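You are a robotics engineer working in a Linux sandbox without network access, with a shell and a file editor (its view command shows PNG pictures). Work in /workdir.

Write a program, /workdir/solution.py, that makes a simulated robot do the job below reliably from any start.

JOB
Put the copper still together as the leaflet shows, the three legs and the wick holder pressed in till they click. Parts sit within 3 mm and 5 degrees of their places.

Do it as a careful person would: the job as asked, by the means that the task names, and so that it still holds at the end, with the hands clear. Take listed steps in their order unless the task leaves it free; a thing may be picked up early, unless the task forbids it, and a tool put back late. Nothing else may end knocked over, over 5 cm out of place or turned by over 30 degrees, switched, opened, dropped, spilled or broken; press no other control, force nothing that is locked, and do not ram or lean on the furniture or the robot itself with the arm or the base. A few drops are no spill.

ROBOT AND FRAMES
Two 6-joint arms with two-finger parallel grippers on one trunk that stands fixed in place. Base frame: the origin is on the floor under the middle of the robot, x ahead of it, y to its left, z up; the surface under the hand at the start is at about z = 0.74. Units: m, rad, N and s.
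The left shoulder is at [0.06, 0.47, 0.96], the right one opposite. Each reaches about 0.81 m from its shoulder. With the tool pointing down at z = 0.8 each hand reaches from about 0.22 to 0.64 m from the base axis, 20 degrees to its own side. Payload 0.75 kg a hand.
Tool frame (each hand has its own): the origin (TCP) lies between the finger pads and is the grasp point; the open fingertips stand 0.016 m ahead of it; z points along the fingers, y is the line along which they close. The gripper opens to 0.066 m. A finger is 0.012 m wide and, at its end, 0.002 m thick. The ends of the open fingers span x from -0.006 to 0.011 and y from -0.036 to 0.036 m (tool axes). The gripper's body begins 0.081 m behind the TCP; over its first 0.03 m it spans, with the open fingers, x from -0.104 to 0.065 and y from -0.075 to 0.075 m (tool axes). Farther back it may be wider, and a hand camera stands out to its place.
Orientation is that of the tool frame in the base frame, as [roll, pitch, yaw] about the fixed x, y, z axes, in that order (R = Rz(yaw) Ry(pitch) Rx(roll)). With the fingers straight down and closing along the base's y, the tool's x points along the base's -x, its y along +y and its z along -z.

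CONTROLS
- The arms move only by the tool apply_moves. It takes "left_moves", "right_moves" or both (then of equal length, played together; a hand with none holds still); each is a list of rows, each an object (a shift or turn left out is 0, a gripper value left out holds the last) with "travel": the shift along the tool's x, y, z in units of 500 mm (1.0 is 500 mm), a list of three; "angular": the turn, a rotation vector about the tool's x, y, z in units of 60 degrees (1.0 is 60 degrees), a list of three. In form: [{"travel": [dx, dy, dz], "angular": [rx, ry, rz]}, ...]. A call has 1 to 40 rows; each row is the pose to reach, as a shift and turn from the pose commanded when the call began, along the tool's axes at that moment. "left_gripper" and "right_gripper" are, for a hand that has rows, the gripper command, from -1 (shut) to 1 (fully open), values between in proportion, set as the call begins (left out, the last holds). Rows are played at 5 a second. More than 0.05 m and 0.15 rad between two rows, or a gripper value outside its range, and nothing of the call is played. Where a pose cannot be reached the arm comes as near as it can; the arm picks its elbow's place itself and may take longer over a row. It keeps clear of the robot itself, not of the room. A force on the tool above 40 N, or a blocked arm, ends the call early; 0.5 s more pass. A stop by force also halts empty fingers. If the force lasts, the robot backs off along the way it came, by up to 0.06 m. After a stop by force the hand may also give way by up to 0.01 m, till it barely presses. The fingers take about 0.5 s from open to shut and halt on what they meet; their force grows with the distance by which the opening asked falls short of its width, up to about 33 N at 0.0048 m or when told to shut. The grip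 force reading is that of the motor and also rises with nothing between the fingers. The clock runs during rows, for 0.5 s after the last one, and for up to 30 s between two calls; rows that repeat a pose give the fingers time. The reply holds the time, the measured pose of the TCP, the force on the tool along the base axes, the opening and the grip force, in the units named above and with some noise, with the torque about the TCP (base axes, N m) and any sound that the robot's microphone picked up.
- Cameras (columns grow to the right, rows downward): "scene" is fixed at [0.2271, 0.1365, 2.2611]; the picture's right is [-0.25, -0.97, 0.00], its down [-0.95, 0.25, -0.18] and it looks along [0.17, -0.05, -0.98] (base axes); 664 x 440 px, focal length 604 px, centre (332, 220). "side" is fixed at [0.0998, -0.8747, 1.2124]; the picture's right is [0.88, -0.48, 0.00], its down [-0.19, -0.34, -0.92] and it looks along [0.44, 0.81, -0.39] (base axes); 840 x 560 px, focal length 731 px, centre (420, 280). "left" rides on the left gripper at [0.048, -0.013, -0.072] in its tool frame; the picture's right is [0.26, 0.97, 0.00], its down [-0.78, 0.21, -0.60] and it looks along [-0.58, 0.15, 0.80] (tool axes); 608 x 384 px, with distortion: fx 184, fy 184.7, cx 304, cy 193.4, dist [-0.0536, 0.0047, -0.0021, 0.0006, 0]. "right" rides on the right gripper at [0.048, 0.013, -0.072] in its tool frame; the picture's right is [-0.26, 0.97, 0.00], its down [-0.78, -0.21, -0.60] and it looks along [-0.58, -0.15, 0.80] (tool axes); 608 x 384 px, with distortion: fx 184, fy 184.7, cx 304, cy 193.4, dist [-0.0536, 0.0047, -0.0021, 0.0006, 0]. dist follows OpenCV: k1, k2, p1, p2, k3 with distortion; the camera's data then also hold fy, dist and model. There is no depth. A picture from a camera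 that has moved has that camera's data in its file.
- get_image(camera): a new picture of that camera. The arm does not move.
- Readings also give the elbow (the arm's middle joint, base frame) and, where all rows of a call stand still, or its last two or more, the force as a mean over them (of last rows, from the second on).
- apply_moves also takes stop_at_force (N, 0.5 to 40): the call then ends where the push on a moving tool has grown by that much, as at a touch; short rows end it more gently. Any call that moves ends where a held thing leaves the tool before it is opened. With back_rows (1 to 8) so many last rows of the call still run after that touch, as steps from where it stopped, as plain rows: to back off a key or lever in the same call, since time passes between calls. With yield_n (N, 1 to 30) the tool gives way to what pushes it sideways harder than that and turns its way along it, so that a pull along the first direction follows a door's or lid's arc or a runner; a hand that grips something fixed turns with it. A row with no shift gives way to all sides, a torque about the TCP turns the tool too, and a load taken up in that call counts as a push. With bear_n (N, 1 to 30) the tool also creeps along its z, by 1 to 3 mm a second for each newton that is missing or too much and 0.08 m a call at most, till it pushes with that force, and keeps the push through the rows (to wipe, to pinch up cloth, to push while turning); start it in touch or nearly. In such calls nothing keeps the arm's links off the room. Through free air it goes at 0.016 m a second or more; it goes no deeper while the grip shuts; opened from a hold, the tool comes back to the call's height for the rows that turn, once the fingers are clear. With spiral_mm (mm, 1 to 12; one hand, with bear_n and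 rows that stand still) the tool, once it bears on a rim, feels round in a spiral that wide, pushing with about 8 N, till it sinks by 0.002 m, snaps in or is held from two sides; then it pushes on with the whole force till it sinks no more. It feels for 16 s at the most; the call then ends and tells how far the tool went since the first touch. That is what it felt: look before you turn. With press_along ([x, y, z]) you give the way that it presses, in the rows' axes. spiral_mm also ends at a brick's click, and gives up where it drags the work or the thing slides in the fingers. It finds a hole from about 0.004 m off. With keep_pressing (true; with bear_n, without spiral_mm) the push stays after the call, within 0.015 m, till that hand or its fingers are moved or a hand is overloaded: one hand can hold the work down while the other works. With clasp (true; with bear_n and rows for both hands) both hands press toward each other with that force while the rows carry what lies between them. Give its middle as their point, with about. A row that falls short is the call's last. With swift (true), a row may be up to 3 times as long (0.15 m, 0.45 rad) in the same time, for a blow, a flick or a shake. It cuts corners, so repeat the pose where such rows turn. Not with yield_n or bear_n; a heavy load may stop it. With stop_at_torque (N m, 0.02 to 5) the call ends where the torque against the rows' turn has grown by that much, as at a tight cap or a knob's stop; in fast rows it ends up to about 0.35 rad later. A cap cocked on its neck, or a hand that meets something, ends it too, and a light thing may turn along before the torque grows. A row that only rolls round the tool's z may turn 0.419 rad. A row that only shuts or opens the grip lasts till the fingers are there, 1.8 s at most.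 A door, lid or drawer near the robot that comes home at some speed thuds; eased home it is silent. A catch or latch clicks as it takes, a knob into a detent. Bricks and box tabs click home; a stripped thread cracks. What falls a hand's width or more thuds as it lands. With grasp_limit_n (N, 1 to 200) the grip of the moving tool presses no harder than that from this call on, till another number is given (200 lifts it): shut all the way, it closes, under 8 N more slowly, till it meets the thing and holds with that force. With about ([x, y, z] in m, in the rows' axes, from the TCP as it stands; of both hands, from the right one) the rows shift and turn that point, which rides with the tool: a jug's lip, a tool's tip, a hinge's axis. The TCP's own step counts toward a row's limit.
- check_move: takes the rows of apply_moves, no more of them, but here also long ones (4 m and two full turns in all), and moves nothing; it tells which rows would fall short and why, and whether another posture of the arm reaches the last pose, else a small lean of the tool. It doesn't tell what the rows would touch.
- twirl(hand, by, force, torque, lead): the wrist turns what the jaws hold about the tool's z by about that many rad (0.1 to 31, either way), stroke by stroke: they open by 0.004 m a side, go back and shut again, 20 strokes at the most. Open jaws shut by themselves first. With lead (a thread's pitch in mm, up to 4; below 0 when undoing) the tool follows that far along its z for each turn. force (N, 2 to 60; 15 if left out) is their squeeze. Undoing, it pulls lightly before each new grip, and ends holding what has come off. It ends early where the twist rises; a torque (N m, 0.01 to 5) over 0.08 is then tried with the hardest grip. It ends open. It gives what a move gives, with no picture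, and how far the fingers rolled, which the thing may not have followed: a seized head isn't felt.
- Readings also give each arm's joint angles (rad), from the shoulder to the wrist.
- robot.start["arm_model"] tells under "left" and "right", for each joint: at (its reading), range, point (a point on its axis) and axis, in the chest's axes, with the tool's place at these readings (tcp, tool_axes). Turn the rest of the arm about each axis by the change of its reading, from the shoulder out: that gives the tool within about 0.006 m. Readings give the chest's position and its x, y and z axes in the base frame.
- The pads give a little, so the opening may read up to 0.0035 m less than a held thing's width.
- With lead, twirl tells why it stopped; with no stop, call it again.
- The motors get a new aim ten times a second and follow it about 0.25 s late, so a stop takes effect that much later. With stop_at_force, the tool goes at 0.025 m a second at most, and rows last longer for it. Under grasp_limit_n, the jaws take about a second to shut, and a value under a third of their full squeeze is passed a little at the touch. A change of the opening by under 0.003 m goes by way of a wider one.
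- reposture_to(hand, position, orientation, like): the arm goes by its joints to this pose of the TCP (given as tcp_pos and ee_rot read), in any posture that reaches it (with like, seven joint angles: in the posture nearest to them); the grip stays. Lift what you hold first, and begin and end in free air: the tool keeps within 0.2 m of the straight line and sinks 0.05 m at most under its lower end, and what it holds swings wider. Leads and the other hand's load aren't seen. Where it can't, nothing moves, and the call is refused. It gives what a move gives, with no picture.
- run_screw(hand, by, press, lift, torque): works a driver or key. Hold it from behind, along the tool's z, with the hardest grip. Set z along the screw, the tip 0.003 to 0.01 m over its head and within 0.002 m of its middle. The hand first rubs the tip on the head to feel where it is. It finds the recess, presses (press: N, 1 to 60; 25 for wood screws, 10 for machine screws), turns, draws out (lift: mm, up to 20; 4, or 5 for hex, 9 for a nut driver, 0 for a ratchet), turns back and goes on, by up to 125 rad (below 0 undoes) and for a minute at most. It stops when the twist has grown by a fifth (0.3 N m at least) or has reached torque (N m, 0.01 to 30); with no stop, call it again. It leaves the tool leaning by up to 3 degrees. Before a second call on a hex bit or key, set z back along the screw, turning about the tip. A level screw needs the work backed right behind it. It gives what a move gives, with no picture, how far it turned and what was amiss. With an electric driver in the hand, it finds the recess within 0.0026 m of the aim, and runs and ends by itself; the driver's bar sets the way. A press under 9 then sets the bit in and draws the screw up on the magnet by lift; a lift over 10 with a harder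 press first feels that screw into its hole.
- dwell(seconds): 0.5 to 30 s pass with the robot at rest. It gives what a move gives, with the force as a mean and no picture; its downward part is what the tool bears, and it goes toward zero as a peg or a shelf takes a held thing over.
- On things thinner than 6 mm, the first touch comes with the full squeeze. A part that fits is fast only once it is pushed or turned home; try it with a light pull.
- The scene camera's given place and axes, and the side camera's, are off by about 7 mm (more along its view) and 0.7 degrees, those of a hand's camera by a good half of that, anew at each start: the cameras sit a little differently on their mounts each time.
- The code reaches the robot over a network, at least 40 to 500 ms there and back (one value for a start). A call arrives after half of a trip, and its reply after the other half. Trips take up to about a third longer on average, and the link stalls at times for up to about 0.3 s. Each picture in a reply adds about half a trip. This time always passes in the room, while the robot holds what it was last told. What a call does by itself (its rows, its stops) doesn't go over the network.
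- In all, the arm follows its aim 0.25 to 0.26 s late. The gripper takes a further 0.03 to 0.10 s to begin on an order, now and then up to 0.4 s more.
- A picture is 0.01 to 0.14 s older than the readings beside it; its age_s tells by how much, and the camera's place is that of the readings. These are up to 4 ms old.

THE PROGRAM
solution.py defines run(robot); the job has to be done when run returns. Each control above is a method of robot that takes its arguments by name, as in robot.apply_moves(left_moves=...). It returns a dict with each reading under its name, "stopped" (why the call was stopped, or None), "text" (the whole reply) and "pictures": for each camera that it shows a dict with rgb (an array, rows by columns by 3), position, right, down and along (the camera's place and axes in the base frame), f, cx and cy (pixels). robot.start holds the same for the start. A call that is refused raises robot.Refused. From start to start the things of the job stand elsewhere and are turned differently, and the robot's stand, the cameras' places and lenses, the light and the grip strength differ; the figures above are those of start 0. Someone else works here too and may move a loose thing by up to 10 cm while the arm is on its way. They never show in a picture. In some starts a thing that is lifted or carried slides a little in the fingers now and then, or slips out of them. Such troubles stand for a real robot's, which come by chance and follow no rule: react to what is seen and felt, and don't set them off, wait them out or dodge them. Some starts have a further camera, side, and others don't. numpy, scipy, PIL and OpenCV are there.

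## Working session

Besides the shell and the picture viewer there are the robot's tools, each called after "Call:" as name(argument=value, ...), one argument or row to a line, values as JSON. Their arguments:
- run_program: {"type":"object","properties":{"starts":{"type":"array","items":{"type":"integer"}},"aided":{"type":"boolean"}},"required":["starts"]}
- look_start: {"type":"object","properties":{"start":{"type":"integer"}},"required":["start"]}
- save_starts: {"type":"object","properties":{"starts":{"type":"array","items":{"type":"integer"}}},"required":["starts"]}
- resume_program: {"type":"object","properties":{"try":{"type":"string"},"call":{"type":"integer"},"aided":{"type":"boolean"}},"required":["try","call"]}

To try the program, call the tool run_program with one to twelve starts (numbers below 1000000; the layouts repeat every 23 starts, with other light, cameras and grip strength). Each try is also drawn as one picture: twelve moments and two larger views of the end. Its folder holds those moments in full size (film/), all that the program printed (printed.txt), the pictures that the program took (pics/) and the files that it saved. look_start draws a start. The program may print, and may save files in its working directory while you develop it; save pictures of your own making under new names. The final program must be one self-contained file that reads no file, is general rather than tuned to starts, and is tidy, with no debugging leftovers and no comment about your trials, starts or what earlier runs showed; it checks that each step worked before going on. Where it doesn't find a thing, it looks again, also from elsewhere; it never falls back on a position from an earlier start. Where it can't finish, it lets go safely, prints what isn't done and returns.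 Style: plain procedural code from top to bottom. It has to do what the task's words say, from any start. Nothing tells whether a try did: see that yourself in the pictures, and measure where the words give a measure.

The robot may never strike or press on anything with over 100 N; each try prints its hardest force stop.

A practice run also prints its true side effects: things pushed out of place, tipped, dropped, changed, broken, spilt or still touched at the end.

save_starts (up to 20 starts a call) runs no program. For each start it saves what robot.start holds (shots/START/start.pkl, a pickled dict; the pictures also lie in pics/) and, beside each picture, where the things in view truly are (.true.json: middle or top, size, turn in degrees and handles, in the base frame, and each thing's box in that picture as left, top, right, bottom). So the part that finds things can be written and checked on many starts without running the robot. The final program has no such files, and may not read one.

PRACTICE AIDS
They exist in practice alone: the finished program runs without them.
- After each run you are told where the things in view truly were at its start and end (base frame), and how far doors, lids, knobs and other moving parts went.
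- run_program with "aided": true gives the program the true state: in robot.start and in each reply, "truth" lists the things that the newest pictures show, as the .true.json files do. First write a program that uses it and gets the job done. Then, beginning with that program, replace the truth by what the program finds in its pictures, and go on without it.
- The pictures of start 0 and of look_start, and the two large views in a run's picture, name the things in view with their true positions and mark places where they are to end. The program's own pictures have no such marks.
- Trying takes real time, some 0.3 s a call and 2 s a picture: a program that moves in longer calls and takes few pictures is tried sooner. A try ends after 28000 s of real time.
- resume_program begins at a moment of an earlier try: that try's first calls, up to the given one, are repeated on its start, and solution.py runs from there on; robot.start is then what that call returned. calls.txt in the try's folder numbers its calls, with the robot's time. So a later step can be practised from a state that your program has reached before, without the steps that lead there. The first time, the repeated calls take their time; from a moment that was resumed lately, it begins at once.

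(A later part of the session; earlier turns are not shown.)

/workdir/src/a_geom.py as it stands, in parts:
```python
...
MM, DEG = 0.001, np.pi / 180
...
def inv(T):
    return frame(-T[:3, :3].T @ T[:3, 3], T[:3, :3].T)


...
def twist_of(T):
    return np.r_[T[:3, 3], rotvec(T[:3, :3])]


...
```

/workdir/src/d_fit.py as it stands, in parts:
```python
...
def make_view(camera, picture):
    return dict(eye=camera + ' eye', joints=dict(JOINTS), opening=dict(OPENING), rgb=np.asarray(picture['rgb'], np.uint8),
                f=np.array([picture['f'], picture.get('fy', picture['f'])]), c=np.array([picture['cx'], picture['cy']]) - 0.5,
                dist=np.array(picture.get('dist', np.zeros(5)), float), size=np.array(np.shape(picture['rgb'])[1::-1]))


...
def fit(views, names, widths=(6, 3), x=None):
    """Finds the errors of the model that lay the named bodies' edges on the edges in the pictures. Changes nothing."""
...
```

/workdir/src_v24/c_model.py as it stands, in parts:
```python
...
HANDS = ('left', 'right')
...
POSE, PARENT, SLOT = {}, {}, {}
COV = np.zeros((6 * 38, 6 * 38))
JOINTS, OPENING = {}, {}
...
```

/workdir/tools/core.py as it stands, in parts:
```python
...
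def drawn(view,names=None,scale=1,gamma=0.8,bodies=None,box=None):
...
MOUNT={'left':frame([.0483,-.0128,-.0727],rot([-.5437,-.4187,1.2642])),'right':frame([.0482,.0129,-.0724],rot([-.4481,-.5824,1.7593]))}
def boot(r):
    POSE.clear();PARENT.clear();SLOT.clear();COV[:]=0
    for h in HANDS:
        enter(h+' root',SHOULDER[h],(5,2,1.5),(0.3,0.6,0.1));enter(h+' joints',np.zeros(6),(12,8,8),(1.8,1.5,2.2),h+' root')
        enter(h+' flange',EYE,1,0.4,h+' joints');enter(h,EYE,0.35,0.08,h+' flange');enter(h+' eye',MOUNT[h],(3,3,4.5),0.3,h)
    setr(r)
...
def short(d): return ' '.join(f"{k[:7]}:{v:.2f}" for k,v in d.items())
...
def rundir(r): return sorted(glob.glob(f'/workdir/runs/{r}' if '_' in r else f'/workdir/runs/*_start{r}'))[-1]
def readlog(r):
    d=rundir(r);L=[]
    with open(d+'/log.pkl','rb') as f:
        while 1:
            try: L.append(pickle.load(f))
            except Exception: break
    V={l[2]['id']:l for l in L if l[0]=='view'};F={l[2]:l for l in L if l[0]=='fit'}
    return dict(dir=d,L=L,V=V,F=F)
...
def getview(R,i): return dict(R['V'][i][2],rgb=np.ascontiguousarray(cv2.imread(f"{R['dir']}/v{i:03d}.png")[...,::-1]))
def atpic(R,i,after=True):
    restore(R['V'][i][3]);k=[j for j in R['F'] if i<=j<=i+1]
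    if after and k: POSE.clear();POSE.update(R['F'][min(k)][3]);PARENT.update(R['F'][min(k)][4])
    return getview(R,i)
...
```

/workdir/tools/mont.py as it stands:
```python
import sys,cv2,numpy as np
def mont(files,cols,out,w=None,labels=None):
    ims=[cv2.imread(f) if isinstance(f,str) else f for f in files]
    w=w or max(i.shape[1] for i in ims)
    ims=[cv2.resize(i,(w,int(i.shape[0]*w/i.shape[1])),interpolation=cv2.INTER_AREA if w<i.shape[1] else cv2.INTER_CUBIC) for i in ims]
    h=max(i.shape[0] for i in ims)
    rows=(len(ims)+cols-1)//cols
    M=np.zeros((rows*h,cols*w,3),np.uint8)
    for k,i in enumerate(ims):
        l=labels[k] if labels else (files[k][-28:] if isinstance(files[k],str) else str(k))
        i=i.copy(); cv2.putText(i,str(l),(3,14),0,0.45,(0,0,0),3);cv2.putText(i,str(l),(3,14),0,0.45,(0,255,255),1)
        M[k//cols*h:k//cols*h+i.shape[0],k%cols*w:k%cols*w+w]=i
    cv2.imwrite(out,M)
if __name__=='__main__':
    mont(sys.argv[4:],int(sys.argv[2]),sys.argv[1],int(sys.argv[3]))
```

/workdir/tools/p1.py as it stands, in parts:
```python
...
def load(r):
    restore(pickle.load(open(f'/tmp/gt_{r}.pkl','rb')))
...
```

```bash
cd /workdir/tools; export OPENBLAS_NUM_THREADS=1; cat > x1.py <<'E'
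from core import *
R=readlog('028_start135');ims=[];lab=[]
for i in (2,3,20,23,24,107,111,112,113):
    v=atpic(R,i,True)
    ims.append(drawn(v,['left finger','left thumb']));lab.append(str(i))
    print(i,twist_of(inv(MOUNT['left'])@POSE['left eye'])*1000, twist_of(POSE['left flange'])*1000,OPENING)
mont(ims,3,'/workdir/v/a.png',608,lab)
E
python3 x1.py; cd ..; for f in runs/02[5-8]_*/trace.txt; do echo -n "$(basename $(dirname $f)) "; awk '/plan/{h=($0~/ left /)?"L":"R"} /lifted/{s=$0; sub(/^.*lifted[^[]*\[/,"",s); split(s,a," "); t[h]+=a[2];n[h]++} END{if(n["L"]&&n["R"])printf "L %.2f R %.2f\n", t["L"]/n["L"], t["R"]/n["R"]; else print t["L"]/(n["L"]+1e-9)}' $f; done
```

```text
2 [0. 0. 0. 0. 0. 0.] [0. 0. 0. 0. 0. 0.] {'left': 0.0662, 'right': 0.0661}
3 [0. 0. 0. 0. 0. 0.] [0. 0. 0. 0. 0. 0.] {'left': 0.0662, 'right': 0.0661}
20 [ 2.96 -0.25  5.05  1.14 -2.05 -0.03] [-2.98  2.41  6.18 -0.16  4.06 -0.65] {'left': 0.0662, 'right': 0.0661}
23 [ 2.96 -0.25  5.05  1.12 -2.05 -0.03] [-2.97  2.4   6.18 -0.21  3.95 -0.65] {'left': 0.0662, 'right': 0.0661}
24 [ 3.   -0.26  5.06  1.01 -2.18  0.35] [-2.97  2.38  6.17 -0.06  4.03 -0.66] {'left': 0.0467, 'right': 0.0661}
107 [ 3.07 -0.32  5.14  0.76 -2.05  2.1 ] [-3.39  2.47  6.52  1.57  5.02 -0.56] {'left': 0.0376, 'right': 0.0661}
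111 [ 3.07 -0.32  5.14  0.78 -2.04  2.1 ] [-3.41  2.48  6.5   1.57  5.21 -0.6 ] {'left': 0.0376, 'right': 0.0661}
112 [ 3.08 -0.33  5.14  0.7  -2.14  2.28] [-3.42  2.47  6.48  1.63  5.26 -0.6 ] {'left': 0.0192, 'right': 0.0661}
113 [ 3.08 -0.33  5.15  0.69 -2.13  2.28] [-3.42  2.47  6.49  1.63  5.19 -0.59] {'left': 0.0192, 'right': 0.0661}
025_start116 L -0.01 R -0.10
025_start117 L -0.06 R -0.08
025_start119 L -0.06 R -0.08
025_start120 L 0.11 R 0.05
025_start121 L 0.07 R 0.01
025_start133 L 0.05 R 0.04
025_start145 L 0.14 R -0.05
025_start150 L 0.09 R -0.07
026_start116 0
027_start115 L 0.20 R 0.03
027_start118 L 0.14 R 0.01
027_start123 L 0.15 R 0.02
027_start124 L 0.02 R 0.00
027_start125 L 0.09 R 0.01
027_start126 L 0.12 R -0.02
027_start128 L 0.05 R -0.19
027_start129 L 0.19 R 0.00
028_start130 L 0.11 R 0.04
028_start131 L 0.19 R 0.04
028_start132 L -0.03 R -0.18
028_start134 L 0.05 R -0.10
028_start135 -2.45714
028_start136 L 0.05 R 0.17
028_start137 L 0.04 R -0.07
028_start138 L 0.10 R 0.09
```

View /workdir/v/a.png

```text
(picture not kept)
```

```bash
cd /workdir/tools; export OPENBLAS_NUM_THREADS=1; cat > x2.py <<'E'
from core import *
runs=[os.path.basename(d) for p in sys.argv[1:] for d in sorted(glob.glob(f'/workdir/runs/{p}*'))]
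for r in runs:
    R=readlog(r)
    if 16 not in R['V']: continue
    for hand in HANDS:
        ids=[i for i in range(1,17) if R['V'][i][2]['eye']==hand+' eye']
        atpic(R,ids[0],False);views=[getview(R,i) for i in ids]
        names=[hand+' finger',hand+' thumb']
        t=time.time()
        values, vectors = np.linalg.eigh(COV)
        draws = np.random.default_rng(0).normal(size=(40, len(COV))) * np.sqrt(np.maximum(values, 0)) @ vectors.T;draws[0]=0
        res=[fit(views[:2],names,(14,8,5,3),x) for x in draws]
        s=np.array([a['score'] for a in res]);b=res[s.argmax()];b8=res[s[:8].argmax()]
        k=SLOT[hand+' eye']
        print(r,hand[0],f"best {s.max():.0f} first8 {s[:8].max():.0f} good {np.sum(s>s.max()-6)}/40 next {s[s<=s.max()-6].max(initial=-99):.0f}",short(b['match']),b['x'][k]*1000,'d',(b8['x'][k]-b['x'][k])[:3]*1000,f"{time.time()-t:.1f}s",flush=True)
E
(python3 x2.py 028 025 023 > /tmp/a.txt &  python3 x2.py 027 024 022 > /tmp/b.txt; wait); cat /tmp/a.txt /tmp/b.txt
```

```text
028_start130 l best 64 first8 63 good 12/40 next 11 left fi:0.63 left th:0.83 [-4.31 -1.95 -4.81  4.14  1.25 -3.47] d [-0.01 -0.    0.  ] 3.2s
028_start130 r best 64 first8 64 good 34/40 next 23 right f:0.57 right t:0.86 [-0.43 -1.12 -3.68  0.54  1.06  3.21] d [0. 0. 0.] 2.9s
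028_start131 l best 67 first8 67 good 18/40 next 12 left fi:0.66 left th:0.82 [-3.05 -4.15  0.88  3.81 -3.96 -2.94] d [-0.  0. -0.] 3.3s
028_start131 r best 77 first8 77 good 26/40 next 20 right f:0.73 right t:0.87 [ 2.55 -2.3   3.01  0.67 -0.47  4.73] d [-0. -0.  0.] 3.6s
028_start132 l best 67 first8 67 good 22/40 next 12 left fi:0.66 left th:0.82 [ 2.06 -0.9  -4.27 -1.28  0.37 -4.74] d [0. 0. 0.] 3.1s
028_start132 r best 64 first8 6 good 7/40 next 6 right f:0.66 right t:0.81 [ 6.02 -0.12  5.09  1.94  6.07  6.  ] d [ -3.07   4.01 -12.5 ] 3.2s
028_start134 l best 67 first8 67 good 12/40 next 14 left fi:0.67 left th:0.81 [ 5.27 -1.57 -1.13 -2.9   7.3  -1.18] d [ 0.  0. -0.] 3.5s
028_start134 r best 66 first8 65 good 36/40 next 13 right f:0.61 right t:0.83 [ 0.29 -2.14  1.56  1.81 -1.1   3.81] d [ 0. -0. -0.] 3.6s
028_start135 l best 72 first8 14 good 2/40 next 15 left fi:0.71 left th:0.85 [ 4.72 -0.74 11.85  3.17  0.98 -5.51] d [-1.69  0.72 -7.1 ] 4.3s
028_start135 r best 66 first8 66 good 34/40 next 11 right f:0.69 right t:0.78 [ 0.35  1.77 -5.27 -3.65  5.8   1.19] d [ 0.01 -0.    0.  ] 3.5s
028_start136 l best 73 first8 73 good 31/40 next 19 left fi:0.71 left th:0.87 [ 0.95  0.28 -2.59 -0.35  1.92  6.  ] d [ 0. -0. -0.] 3.0s
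028_start136 r best 71 first8 70 good 17/40 next 16 right f:0.66 right t:0.89 [ 5.16 -1.81  3.59 -0.42  2.77 11.82] d [-0.  0. -0.] 4.4s
028_start137 l best 61 first8 61 good 28/40 next 9 left fi:0.56 left th:0.80 [ 1.04 -1.66 -1.39  0.34  3.79 -3.36] d [0. 0. 0.] 2.9s
028_start137 r best 52 first8 52 good 11/40 next 14 right f:0.49 right t:0.80 [-0.77 -4.5  -5.89  1.52  6.41  0.45] d [ 0.01 -0.   -0.  ] 3.9s
028_start138 l best 65 first8 65 good 33/40 next 12 left fi:0.61 left th:0.82 [-1.07  1.33  0.94 -0.58 -0.36  2.98] d [-0.  0.  0.] 3.7s
028_start138 r best 72 first8 72 good 32/40 next 16 right f:0.68 right t:0.82 [ 1.94  0.18  1.13  0.27 -1.63 -2.51] d [-0.  0.  0.] 3.0s
025_start116 l best 73 first8 73 good 29/40 next 17 left fi:0.74 left th:0.82 [-0.99 -0.01  4.37 -2.96 -4.19 -7.32] d [0.01 0.   0.  ] 3.4s
025_start116 r best 73 first8 73 good 11/40 next 21 right f:0.76 right t:0.79 [-2.73  1.16  6.76  3.58  2.01  7.6 ] d [ 0.  0. -0.] 3.3s
025_start117 l best 64 first8 64 good 30/40 next 8 left fi:0.63 left th:0.82 [ 0.32  0.94  0.24 -2.63  3.93  1.48] d [ 0. -0.  0.] 2.9s
025_start117 r best 58 first8 58 good 27/40 next 15 right f:0.63 right t:0.68 [-1.73 -0.29  3.38  2.13 -3.14  6.42] d [0. 0. 0.] 2.9s
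025_start119 l best 71 first8 71 good 23/40 next 14 left fi:0.71 left th:0.80 [ 3.87  1.58  1.53  0.82 -1.89  7.54] d [-0.01 -0.    0.  ] 3.0s
025_start119 r best 64 first8 64 good 28/40 next 18 right f:0.65 right t:0.78 [-0.15  1.75 -1.42 -4.2  -1.46 -6.65] d [-0.  0.  0.] 2.8s
025_start120 l best 67 first8 67 good 26/40 next 11 left fi:0.62 left th:0.85 [-1.34  1.82  2.61 -0.66  0.9  -3.44] d [ 0.  0. -0.] 3.6s
025_start120 r best 59 first8 59 good 31/40 next 19 right f:0.56 right t:0.83 [-1.72  0.49 -4.86 -4.58 -0.23 -2.71] d [-0.  0. -0.] 3.1s
025_start121 l best 68 first8 67 good 23/40 next 19 left fi:0.72 left th:0.76 [-1.87  4.15 -0.46 -0.38 -0.96  7.21] d [ 0.  0. -0.] 3.1s
025_start121 r best 69 first8 69 good 13/40 next 19 right f:0.68 right t:0.80 [-3.46  3.44  2.16  0.78 -3.52  0.82] d [ 0.  0. -0.] 3.8s
025_start133 l best 70 first8 70 good 27/40 next 18 left fi:0.72 left th:0.86 [ 0.29  0.43 -9.13  3.85  2.55 -4.59] d [0. 0. 0.] 4.1s
025_start133 r best 75 first8 75 good 28/40 next 20 right f:0.73 right t:0.87 [ 0.67  3.89 -1.2  -4.59  0.26  4.57] d [0. 0. 0.] 3.6s
025_start145 l best 69 first8 69 good 31/40 next 15 left fi:0.66 left th:0.84 [ 1.31 -0.6   0.6   1.13  0.13 -2.18] d [-0.  0. -0.] 3.6s
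025_start145 r best 58 first8 58 good 19/40 next 10 right f:0.66 right t:0.73 [ 2.47 -3.3  -7.93  5.2   2.46  1.79] d [0. 0. 0.] 4.3s
025_start150 l best 67 first8 67 good 34/40 next 12 left fi:0.62 left th:0.83 [-1.61 -1.16  2.33 -0.64 -2.1  -3.82] d [ 0.  0. -0.] 3.6s
025_start150 r best 59 first8 59 good 17/40 next 46 right f:0.56 right t:0.84 [ 0.71 -3.37 -8.55 -1.74  0.43  6.2 ] d [0. 0. 0.] 4.1s
023_start101 l best 63 first8 63 good 9/40 next 14 left fi:0.68 left th:0.80 [ 5.95  0.52 -9.8   0.23 -0.75 -0.26] d [-0.01 -0.   -0.  ] 3.7s
023_start101 r best 60 first8 60 good 23/40 next 16 right f:0.62 right t:0.76 [-2.32  2.51 -1.93 -0.75  3.21  9.04] d [0. 0. 0.] 3.2s
023_start102 l best 53 first8 8 good 8/40 next 8 left fi:0.60 left th:0.68 [ 0.3   4.36  5.13  1.44  6.25 -5.33] d [-1.23  0.63 -6.55] 3.7s
023_start102 r best 75 first8 75 good 35/40 next 19 right f:0.75 right t:0.89 [ 2.43  1.75 -5.61 -3.45  5.15  4.53] d [ 0.   -0.01  0.01] 4.5s
023_start103 l best 70 first8 70 good 30/40 next 13 left fi:0.69 left th:0.83 [-2.14  0.3  -4.71 -3.3  -1.16  0.9 ] d [ 0.01 -0.    0.01] 4.8s
023_start103 r best 71 first8 71 good 24/40 next 18 right f:0.70 right t:0.86 [-0.1  -2.18 -2.48  5.71 -0.69  7.83] d [0. 0. 0.] 3.3s
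023_start104 l best 72 first8 72 good 27/40 next 15 left fi:0.70 left th:0.85 [ 2.51  2.19 -2.52  2.49 -3.4   2.19] d [-0.01  0.   -0.  ] 4.6s
023_start104 r best 55 first8 55 good 22/40 next 16 right f:0.54 right t:0.81 [ 1.43 -0.19 -9.19 -2.88  2.68 -2.96] d [ 0.    0.   -0.01] 4.8s
023_start105 l best 68 first8 67 good 29/40 next 13 left fi:0.67 left th:0.83 [ 0.84 -1.54 -2.88  4.22  6.15 -7.56] d [0. 0. 0.] 4.9s
023_start105 r best 69 first8 69 good 31/40 next 20 right f:0.65 right t:0.84 [-0.11  2.74 -3.37 -2.98 -0.54 -1.44] d [-0.  0. -0.] 5.4s
023_start106 l best 62 first8 62 good 16/40 next 12 left fi:0.63 left th:0.86 [  3.35   1.01 -10.08  -0.61   2.15  -4.3 ] d [ 0.  0. -0.] 5.0s
023_start106 r best 62 first8 62 good 19/40 next 16 right f:0.57 right t:0.85 [ 3.66  0.52 -6.71 -0.96  1.    0.93] d [0. 0. 0.] 4.6s
023_start107 l best 72 first8 72 good 21/40 next 19 left fi:0.74 left th:0.86 [-3.05 -0.07 -7.33  0.49 -6.08 -4.09] d [0. 0. 0.] 4.6s
023_start107 r best 62 first8 62 good 29/40 next 22 right f:0.60 right t:0.83 [ 0.09  0.6   1.14 -5.93  8.39 -3.94] d [-0. -0. -0.] 4.9s
023_start108 l best 67 first8 67 good 29/40 next 15 left fi:0.64 left th:0.82 [-2.39  1.11 -0.44 -4.79  8.29 -6.85] d [-0. -0.  0.] 5.2s
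023_start108 r best 59 first8 59 good 30/40 next 17 right f:0.57 right t:0.79 [-0.35  0.17  0.98  5.9   0.06  2.3 ] d [-0. -0. -0.] 5.7s
027_start115 l best 58 first8 58 good 35/40 next 7 left fi:0.58 left th:0.78 [-1.74  1.33 -3.93  6.71  0.33 -8.34] d [-0.01  0.   -0.  ] 4.5s
027_start115 r best 64 first8 64 good 34/40 next 16 right f:0.65 right t:0.79 [ 0.08  1.34 -5.83 -2.24  3.78  3.85] d [-0.01 -0.    0.01] 4.9s
027_start118 l best 69 first8 69 good 28/40 next 10 left fi:0.66 left th:0.83 [ 2.13  1.02  0.22 -0.71 -4.31 -2.85] d [-0.  0. -0.] 4.9s
027_start118 r best 68 first8 68 good 21/40 next 21 right f:0.64 right t:0.83 [ 2.23  1.25  5.32 -0.66  5.61  3.52] d [ 0. -0.  0.] 4.4s
027_start123 l best 62 first8 62 good 24/40 next 8 left fi:0.60 left th:0.85 [ 3.15 -0.54 -4.46  2.53 -3.54 -8.08] d [0. 0. 0.] 3.3s
027_start123 r best 62 first8 62 good 20/40 next 20 right f:0.56 right t:0.86 [-2.15  1.6   3.02  3.98  4.29  2.39] d [-0.01  0.    0.  ] 3.3s
027_start124 l best 63 first8 63 good 17/40 next 10 left fi:0.62 left th:0.84 [-4.41 -2.03 -4.69 -2.62 -0.38  1.33] d [ 0. -0.  0.] 4.0s
027_start124 r best 58 first8 57 good 34/40 next -2 right f:0.51 right t:0.85 [ 0.51 -3.35  1.47  2.69  3.01  2.16] d [-0.02 -0.01  0.01] 4.7s
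027_start125 l best 64 first8 64 good 21/40 next 14 left fi:0.67 left th:0.81 [ 2.03  4.46 -6.8  -4.52  2.63 -7.78] d [-0.  0. -0.] 3.4s
027_start125 r best 73 first8 73 good 27/40 next 21 right f:0.70 right t:0.85 [-1.98  1.95 -0.91 -4.68 -1.21  0.87] d [0. 0. 0.] 3.1s
027_start126 l best 70 first8 70 good 20/40 next 13 left fi:0.66 left th:0.86 [-2.52 -2.79 -1.45 -2.35 -2.93  0.76] d [ 0.  0. -0.] 3.0s
027_start126 r best 68 first8 68 good 10/40 next 25 right f:0.63 right t:0.87 [-5.31 -3.09 -1.05  1.77 -2.16  4.62] d [-0.  0. -0.] 3.4s
027_start128 l best 74 first8 74 good 35/40 next 8 left fi:0.71 left th:0.87 [ 1.05  1.1  -0.52  0.65 -0.05 -2.65] d [-0. -0.  0.] 3.1s
027_start128 r best 52 first8 52 good 30/40 next 19 right f:0.49 right t:0.78 [ 2.34 -0.26  4.24 -4.94  2.42 -7.18] d [0. 0. 0.] 3.9s
027_start129 l best 59 first8 59 good 25/40 next 10 left fi:0.59 left th:0.77 [ 0.54 -1.85 -6.74  3.11  2.7  -8.35] d [ 0.01  0.   -0.01] 2.9s
027_start129 r best 64 first8 64 good 30/40 next 14 right f:0.64 right t:0.80 [-0.39 -0.2  -5.28 -3.94 -0.35  4.22] d [-0. -0.  0.] 3.0s
024_start109 l best 63 first8 63 good 31/40 next 9 left fi:0.61 left th:0.80 [ 1.76 -0.05  0.02  1.91  0.11 -0.05] d [-0. -0.  0.] 3.0s
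024_start109 r best 73 first8 73 good 17/40 next 19 right f:0.71 right t:0.87 [3.89 1.2  3.77 0.15 3.31 7.25] d [0. 0. 0.] 2.8s
024_start110 l best 62 first8 62 good 15/40 next 13 left fi:0.67 left th:0.78 [ 3.6   0.71 -9.93 -1.28  6.43  0.02] d [0. 0. 0.] 3.1s
024_start110 r best 67 first8 67 good 34/40 next 3 right f:0.64 right t:0.79 [ 2.52 -0.99  4.2  -0.06  3.35  2.84] d [ 0.01 -0.    0.01] 3.7s
024_start111 l best 63 first8 63 good 35/40 next 8 left fi:0.65 left th:0.75 [-1.51  2.   -3.32  0.86 -5.6   5.69] d [0. 0. 0.] 3.1s
024_start111 r best 69 first8 69 good 32/40 next 5 right f:0.70 right t:0.82 [-1.1   3.87 -3.33  1.71  5.35  3.5 ] d [0. 0. 0.] 3.4s
024_start112 l best 71 first8 71 good 22/40 next 12 left fi:0.67 left th:0.84 [-1.74  1.01  4.32  1.19  0.04  1.2 ] d [ 0. -0. -0.] 3.3s
024_start112 r best 68 first8 68 good 30/40 next 20 right f:0.64 right t:0.83 [-0.06  0.42  4.22  0.05  4.33  5.37] d [ 0.  0. -0.] 3.2s
024_start113 l best 58 first8 58 good 19/40 next 7 left fi:0.59 left th:0.81 [ 1.25 -3.15 -7.11  5.85 -3.75 -4.58] d [ 0.01 -0.01  0.  ] 3.5s
024_start113 r best 68 first8 68 good 32/40 next 20 right f:0.64 right t:0.88 [ 2.49  2.38 -3.2  -8.    2.01  2.77] d [0. 0. 0.] 3.3s
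024_start114 l best 70 first8 70 good 33/40 next 13 left fi:0.67 left th:0.83 [ 1.56 -0.18  1.46  0.26 -1.35 -5.79] d [-0. -0. -0.] 3.8s
024_start114 r best 67 first8 67 good 31/40 next 18 right f:0.69 right t:0.79 [-0.96  0.94 -4.93  0.6  -1.86  6.77] d [ 0.  0. -0.] 4.1s
024_start122 l best 61 first8 61 good 33/40 next 4 left fi:0.59 left th:0.79 [-0.57  0.54 -2.81  4.24 -2.06  4.21] d [-0.01 -0.    0.01] 3.6s
024_start122 r best 59 first8 59 good 32/40 next 21 right f:0.70 right t:0.76 [ 0.76  3.1  -9.91 -0.27 -3.4   8.78] d [-0.01 -0.   -0.  ] 3.7s
024_start127 l best 67 first8 67 good 21/40 next 17 left fi:0.66 left th:0.80 [ 1.18  1.25  5.1   7.33 -2.69 -7.09] d [ 0.01  0.   -0.  ] 3.0s
024_start127 r best 61 first8 61 good 19/40 next 19 right f:0.57 right t:0.85 [-1.92 -5.68  6.2  -1.22  3.15  4.11] d [-0.  0. -0.] 3.4s
022_start92 l best 66 first8 66 good 27/40 next 8 left fi:0.61 left th:0.84 [-2.03  0.66  2.39 -2.13 -1.83 -4.48] d [-0.    0.01 -0.01] 3.3s
022_start92 r best 61 first8 61 good 24/40 next 16 right f:0.64 right t:0.83 [-1.57 -0.11 -8.37 -3.11 -1.87 13.58] d [ 0. -0. -0.] 3.0s
022_start93 l best 66 first8 66 good 33/40 next 12 left fi:0.63 left th:0.81 [-0.79 -0.88  1.81  3.09 -1.25 -3.82] d [ 0.01 -0.    0.  ] 4.0s
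022_start93 r best 66 first8 66 good 29/40 next 15 right f:0.70 right t:0.80 [ 0.74  0.46 -5.94 11.12  1.17  6.08] d [-0.01  0.   -0.  ] 3.3s
022_start94 l best 57 first8 57 good 26/40 next 6 left fi:0.55 left th:0.77 [-1.9   1.27  2.4  -2.4   2.45  0.62] d [-0.  0.  0.] 3.5s
022_start94 r best 63 first8 63 good 34/40 next 9 right f:0.64 right t:0.78 [ 2.29 -1.09 -2.19  4.34  3.63  4.86] d [-0. -0. -0.] 3.4s
022_start95 l best 61 first8 61 good 30/40 next 19 left fi:0.61 left th:0.81 [ 1.43  4.13 -4.64 -0.75  3.21 -4.75] d [-0.01 -0.    0.01] 3.7s
022_start95 r best 66 first8 66 good 33/40 next 19 right f:0.59 right t:0.88 [-2.07 -3.32  2.38 -1.48 -0.77 -6.44] d [ 0. -0.  0.] 3.7s
022_start96 l best 71 first8 71 good 34/40 next 8 left fi:0.66 left th:0.87 [ 0.53 -3.21  4.36 -3.67  1.88 -1.14] d [ 0. -0. -0.] 5.3s
022_start96 r best 65 first8 65 good 33/40 next 16 right f:0.62 right t:0.84 [-1.52  2.04 -4.13  0.79  2.13  2.6 ] d [-0.  0. -0.] 5.2s
022_start97 l best 60 first8 60 good 11/40 next 9 left fi:0.63 left th:0.79 [ 1.87 -2.74 -9.14  4.72  1.74 -4.88] d [0.01 0.   0.  ] 5.2s
022_start97 r best 65 first8 65 good 26/40 next 20 right f:0.61 right t:0.80 [-2.81 -0.58  1.73  0.61  5.86  0.25] d [ 0.  0. -0.] 4.7s
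022_start98 l best 61 first8 60 good 8/40 next 14 left fi:0.62 left th:0.84 [  4.9    1.46 -10.36   2.57   1.67  -1.4 ] d [ 0.02 -0.   -0.01] 5.0s
022_start98 r best 61 first8 61 good 15/40 next 16 right f:0.58 right t:0.81 [ 0.97 -0.64  9.81  1.34  4.49  3.47] d [0. 0. 0.] 5.2s
022_start99 l best 67 first8 67 good 18/40 next 11 left fi:0.67 left th:0.79 [-4.24 -2.03  1.85 -1.86 -7.6  -0.9 ] d [ 0. -0.  0.] 4.9s
022_start99 r best 64 first8 64 good 24/40 next 9 right f:0.71 right t:0.68 [-0.65 -0.41  6.03 -0.12  0.82  5.82] d [-0.  0. -0.] 5.6s
```

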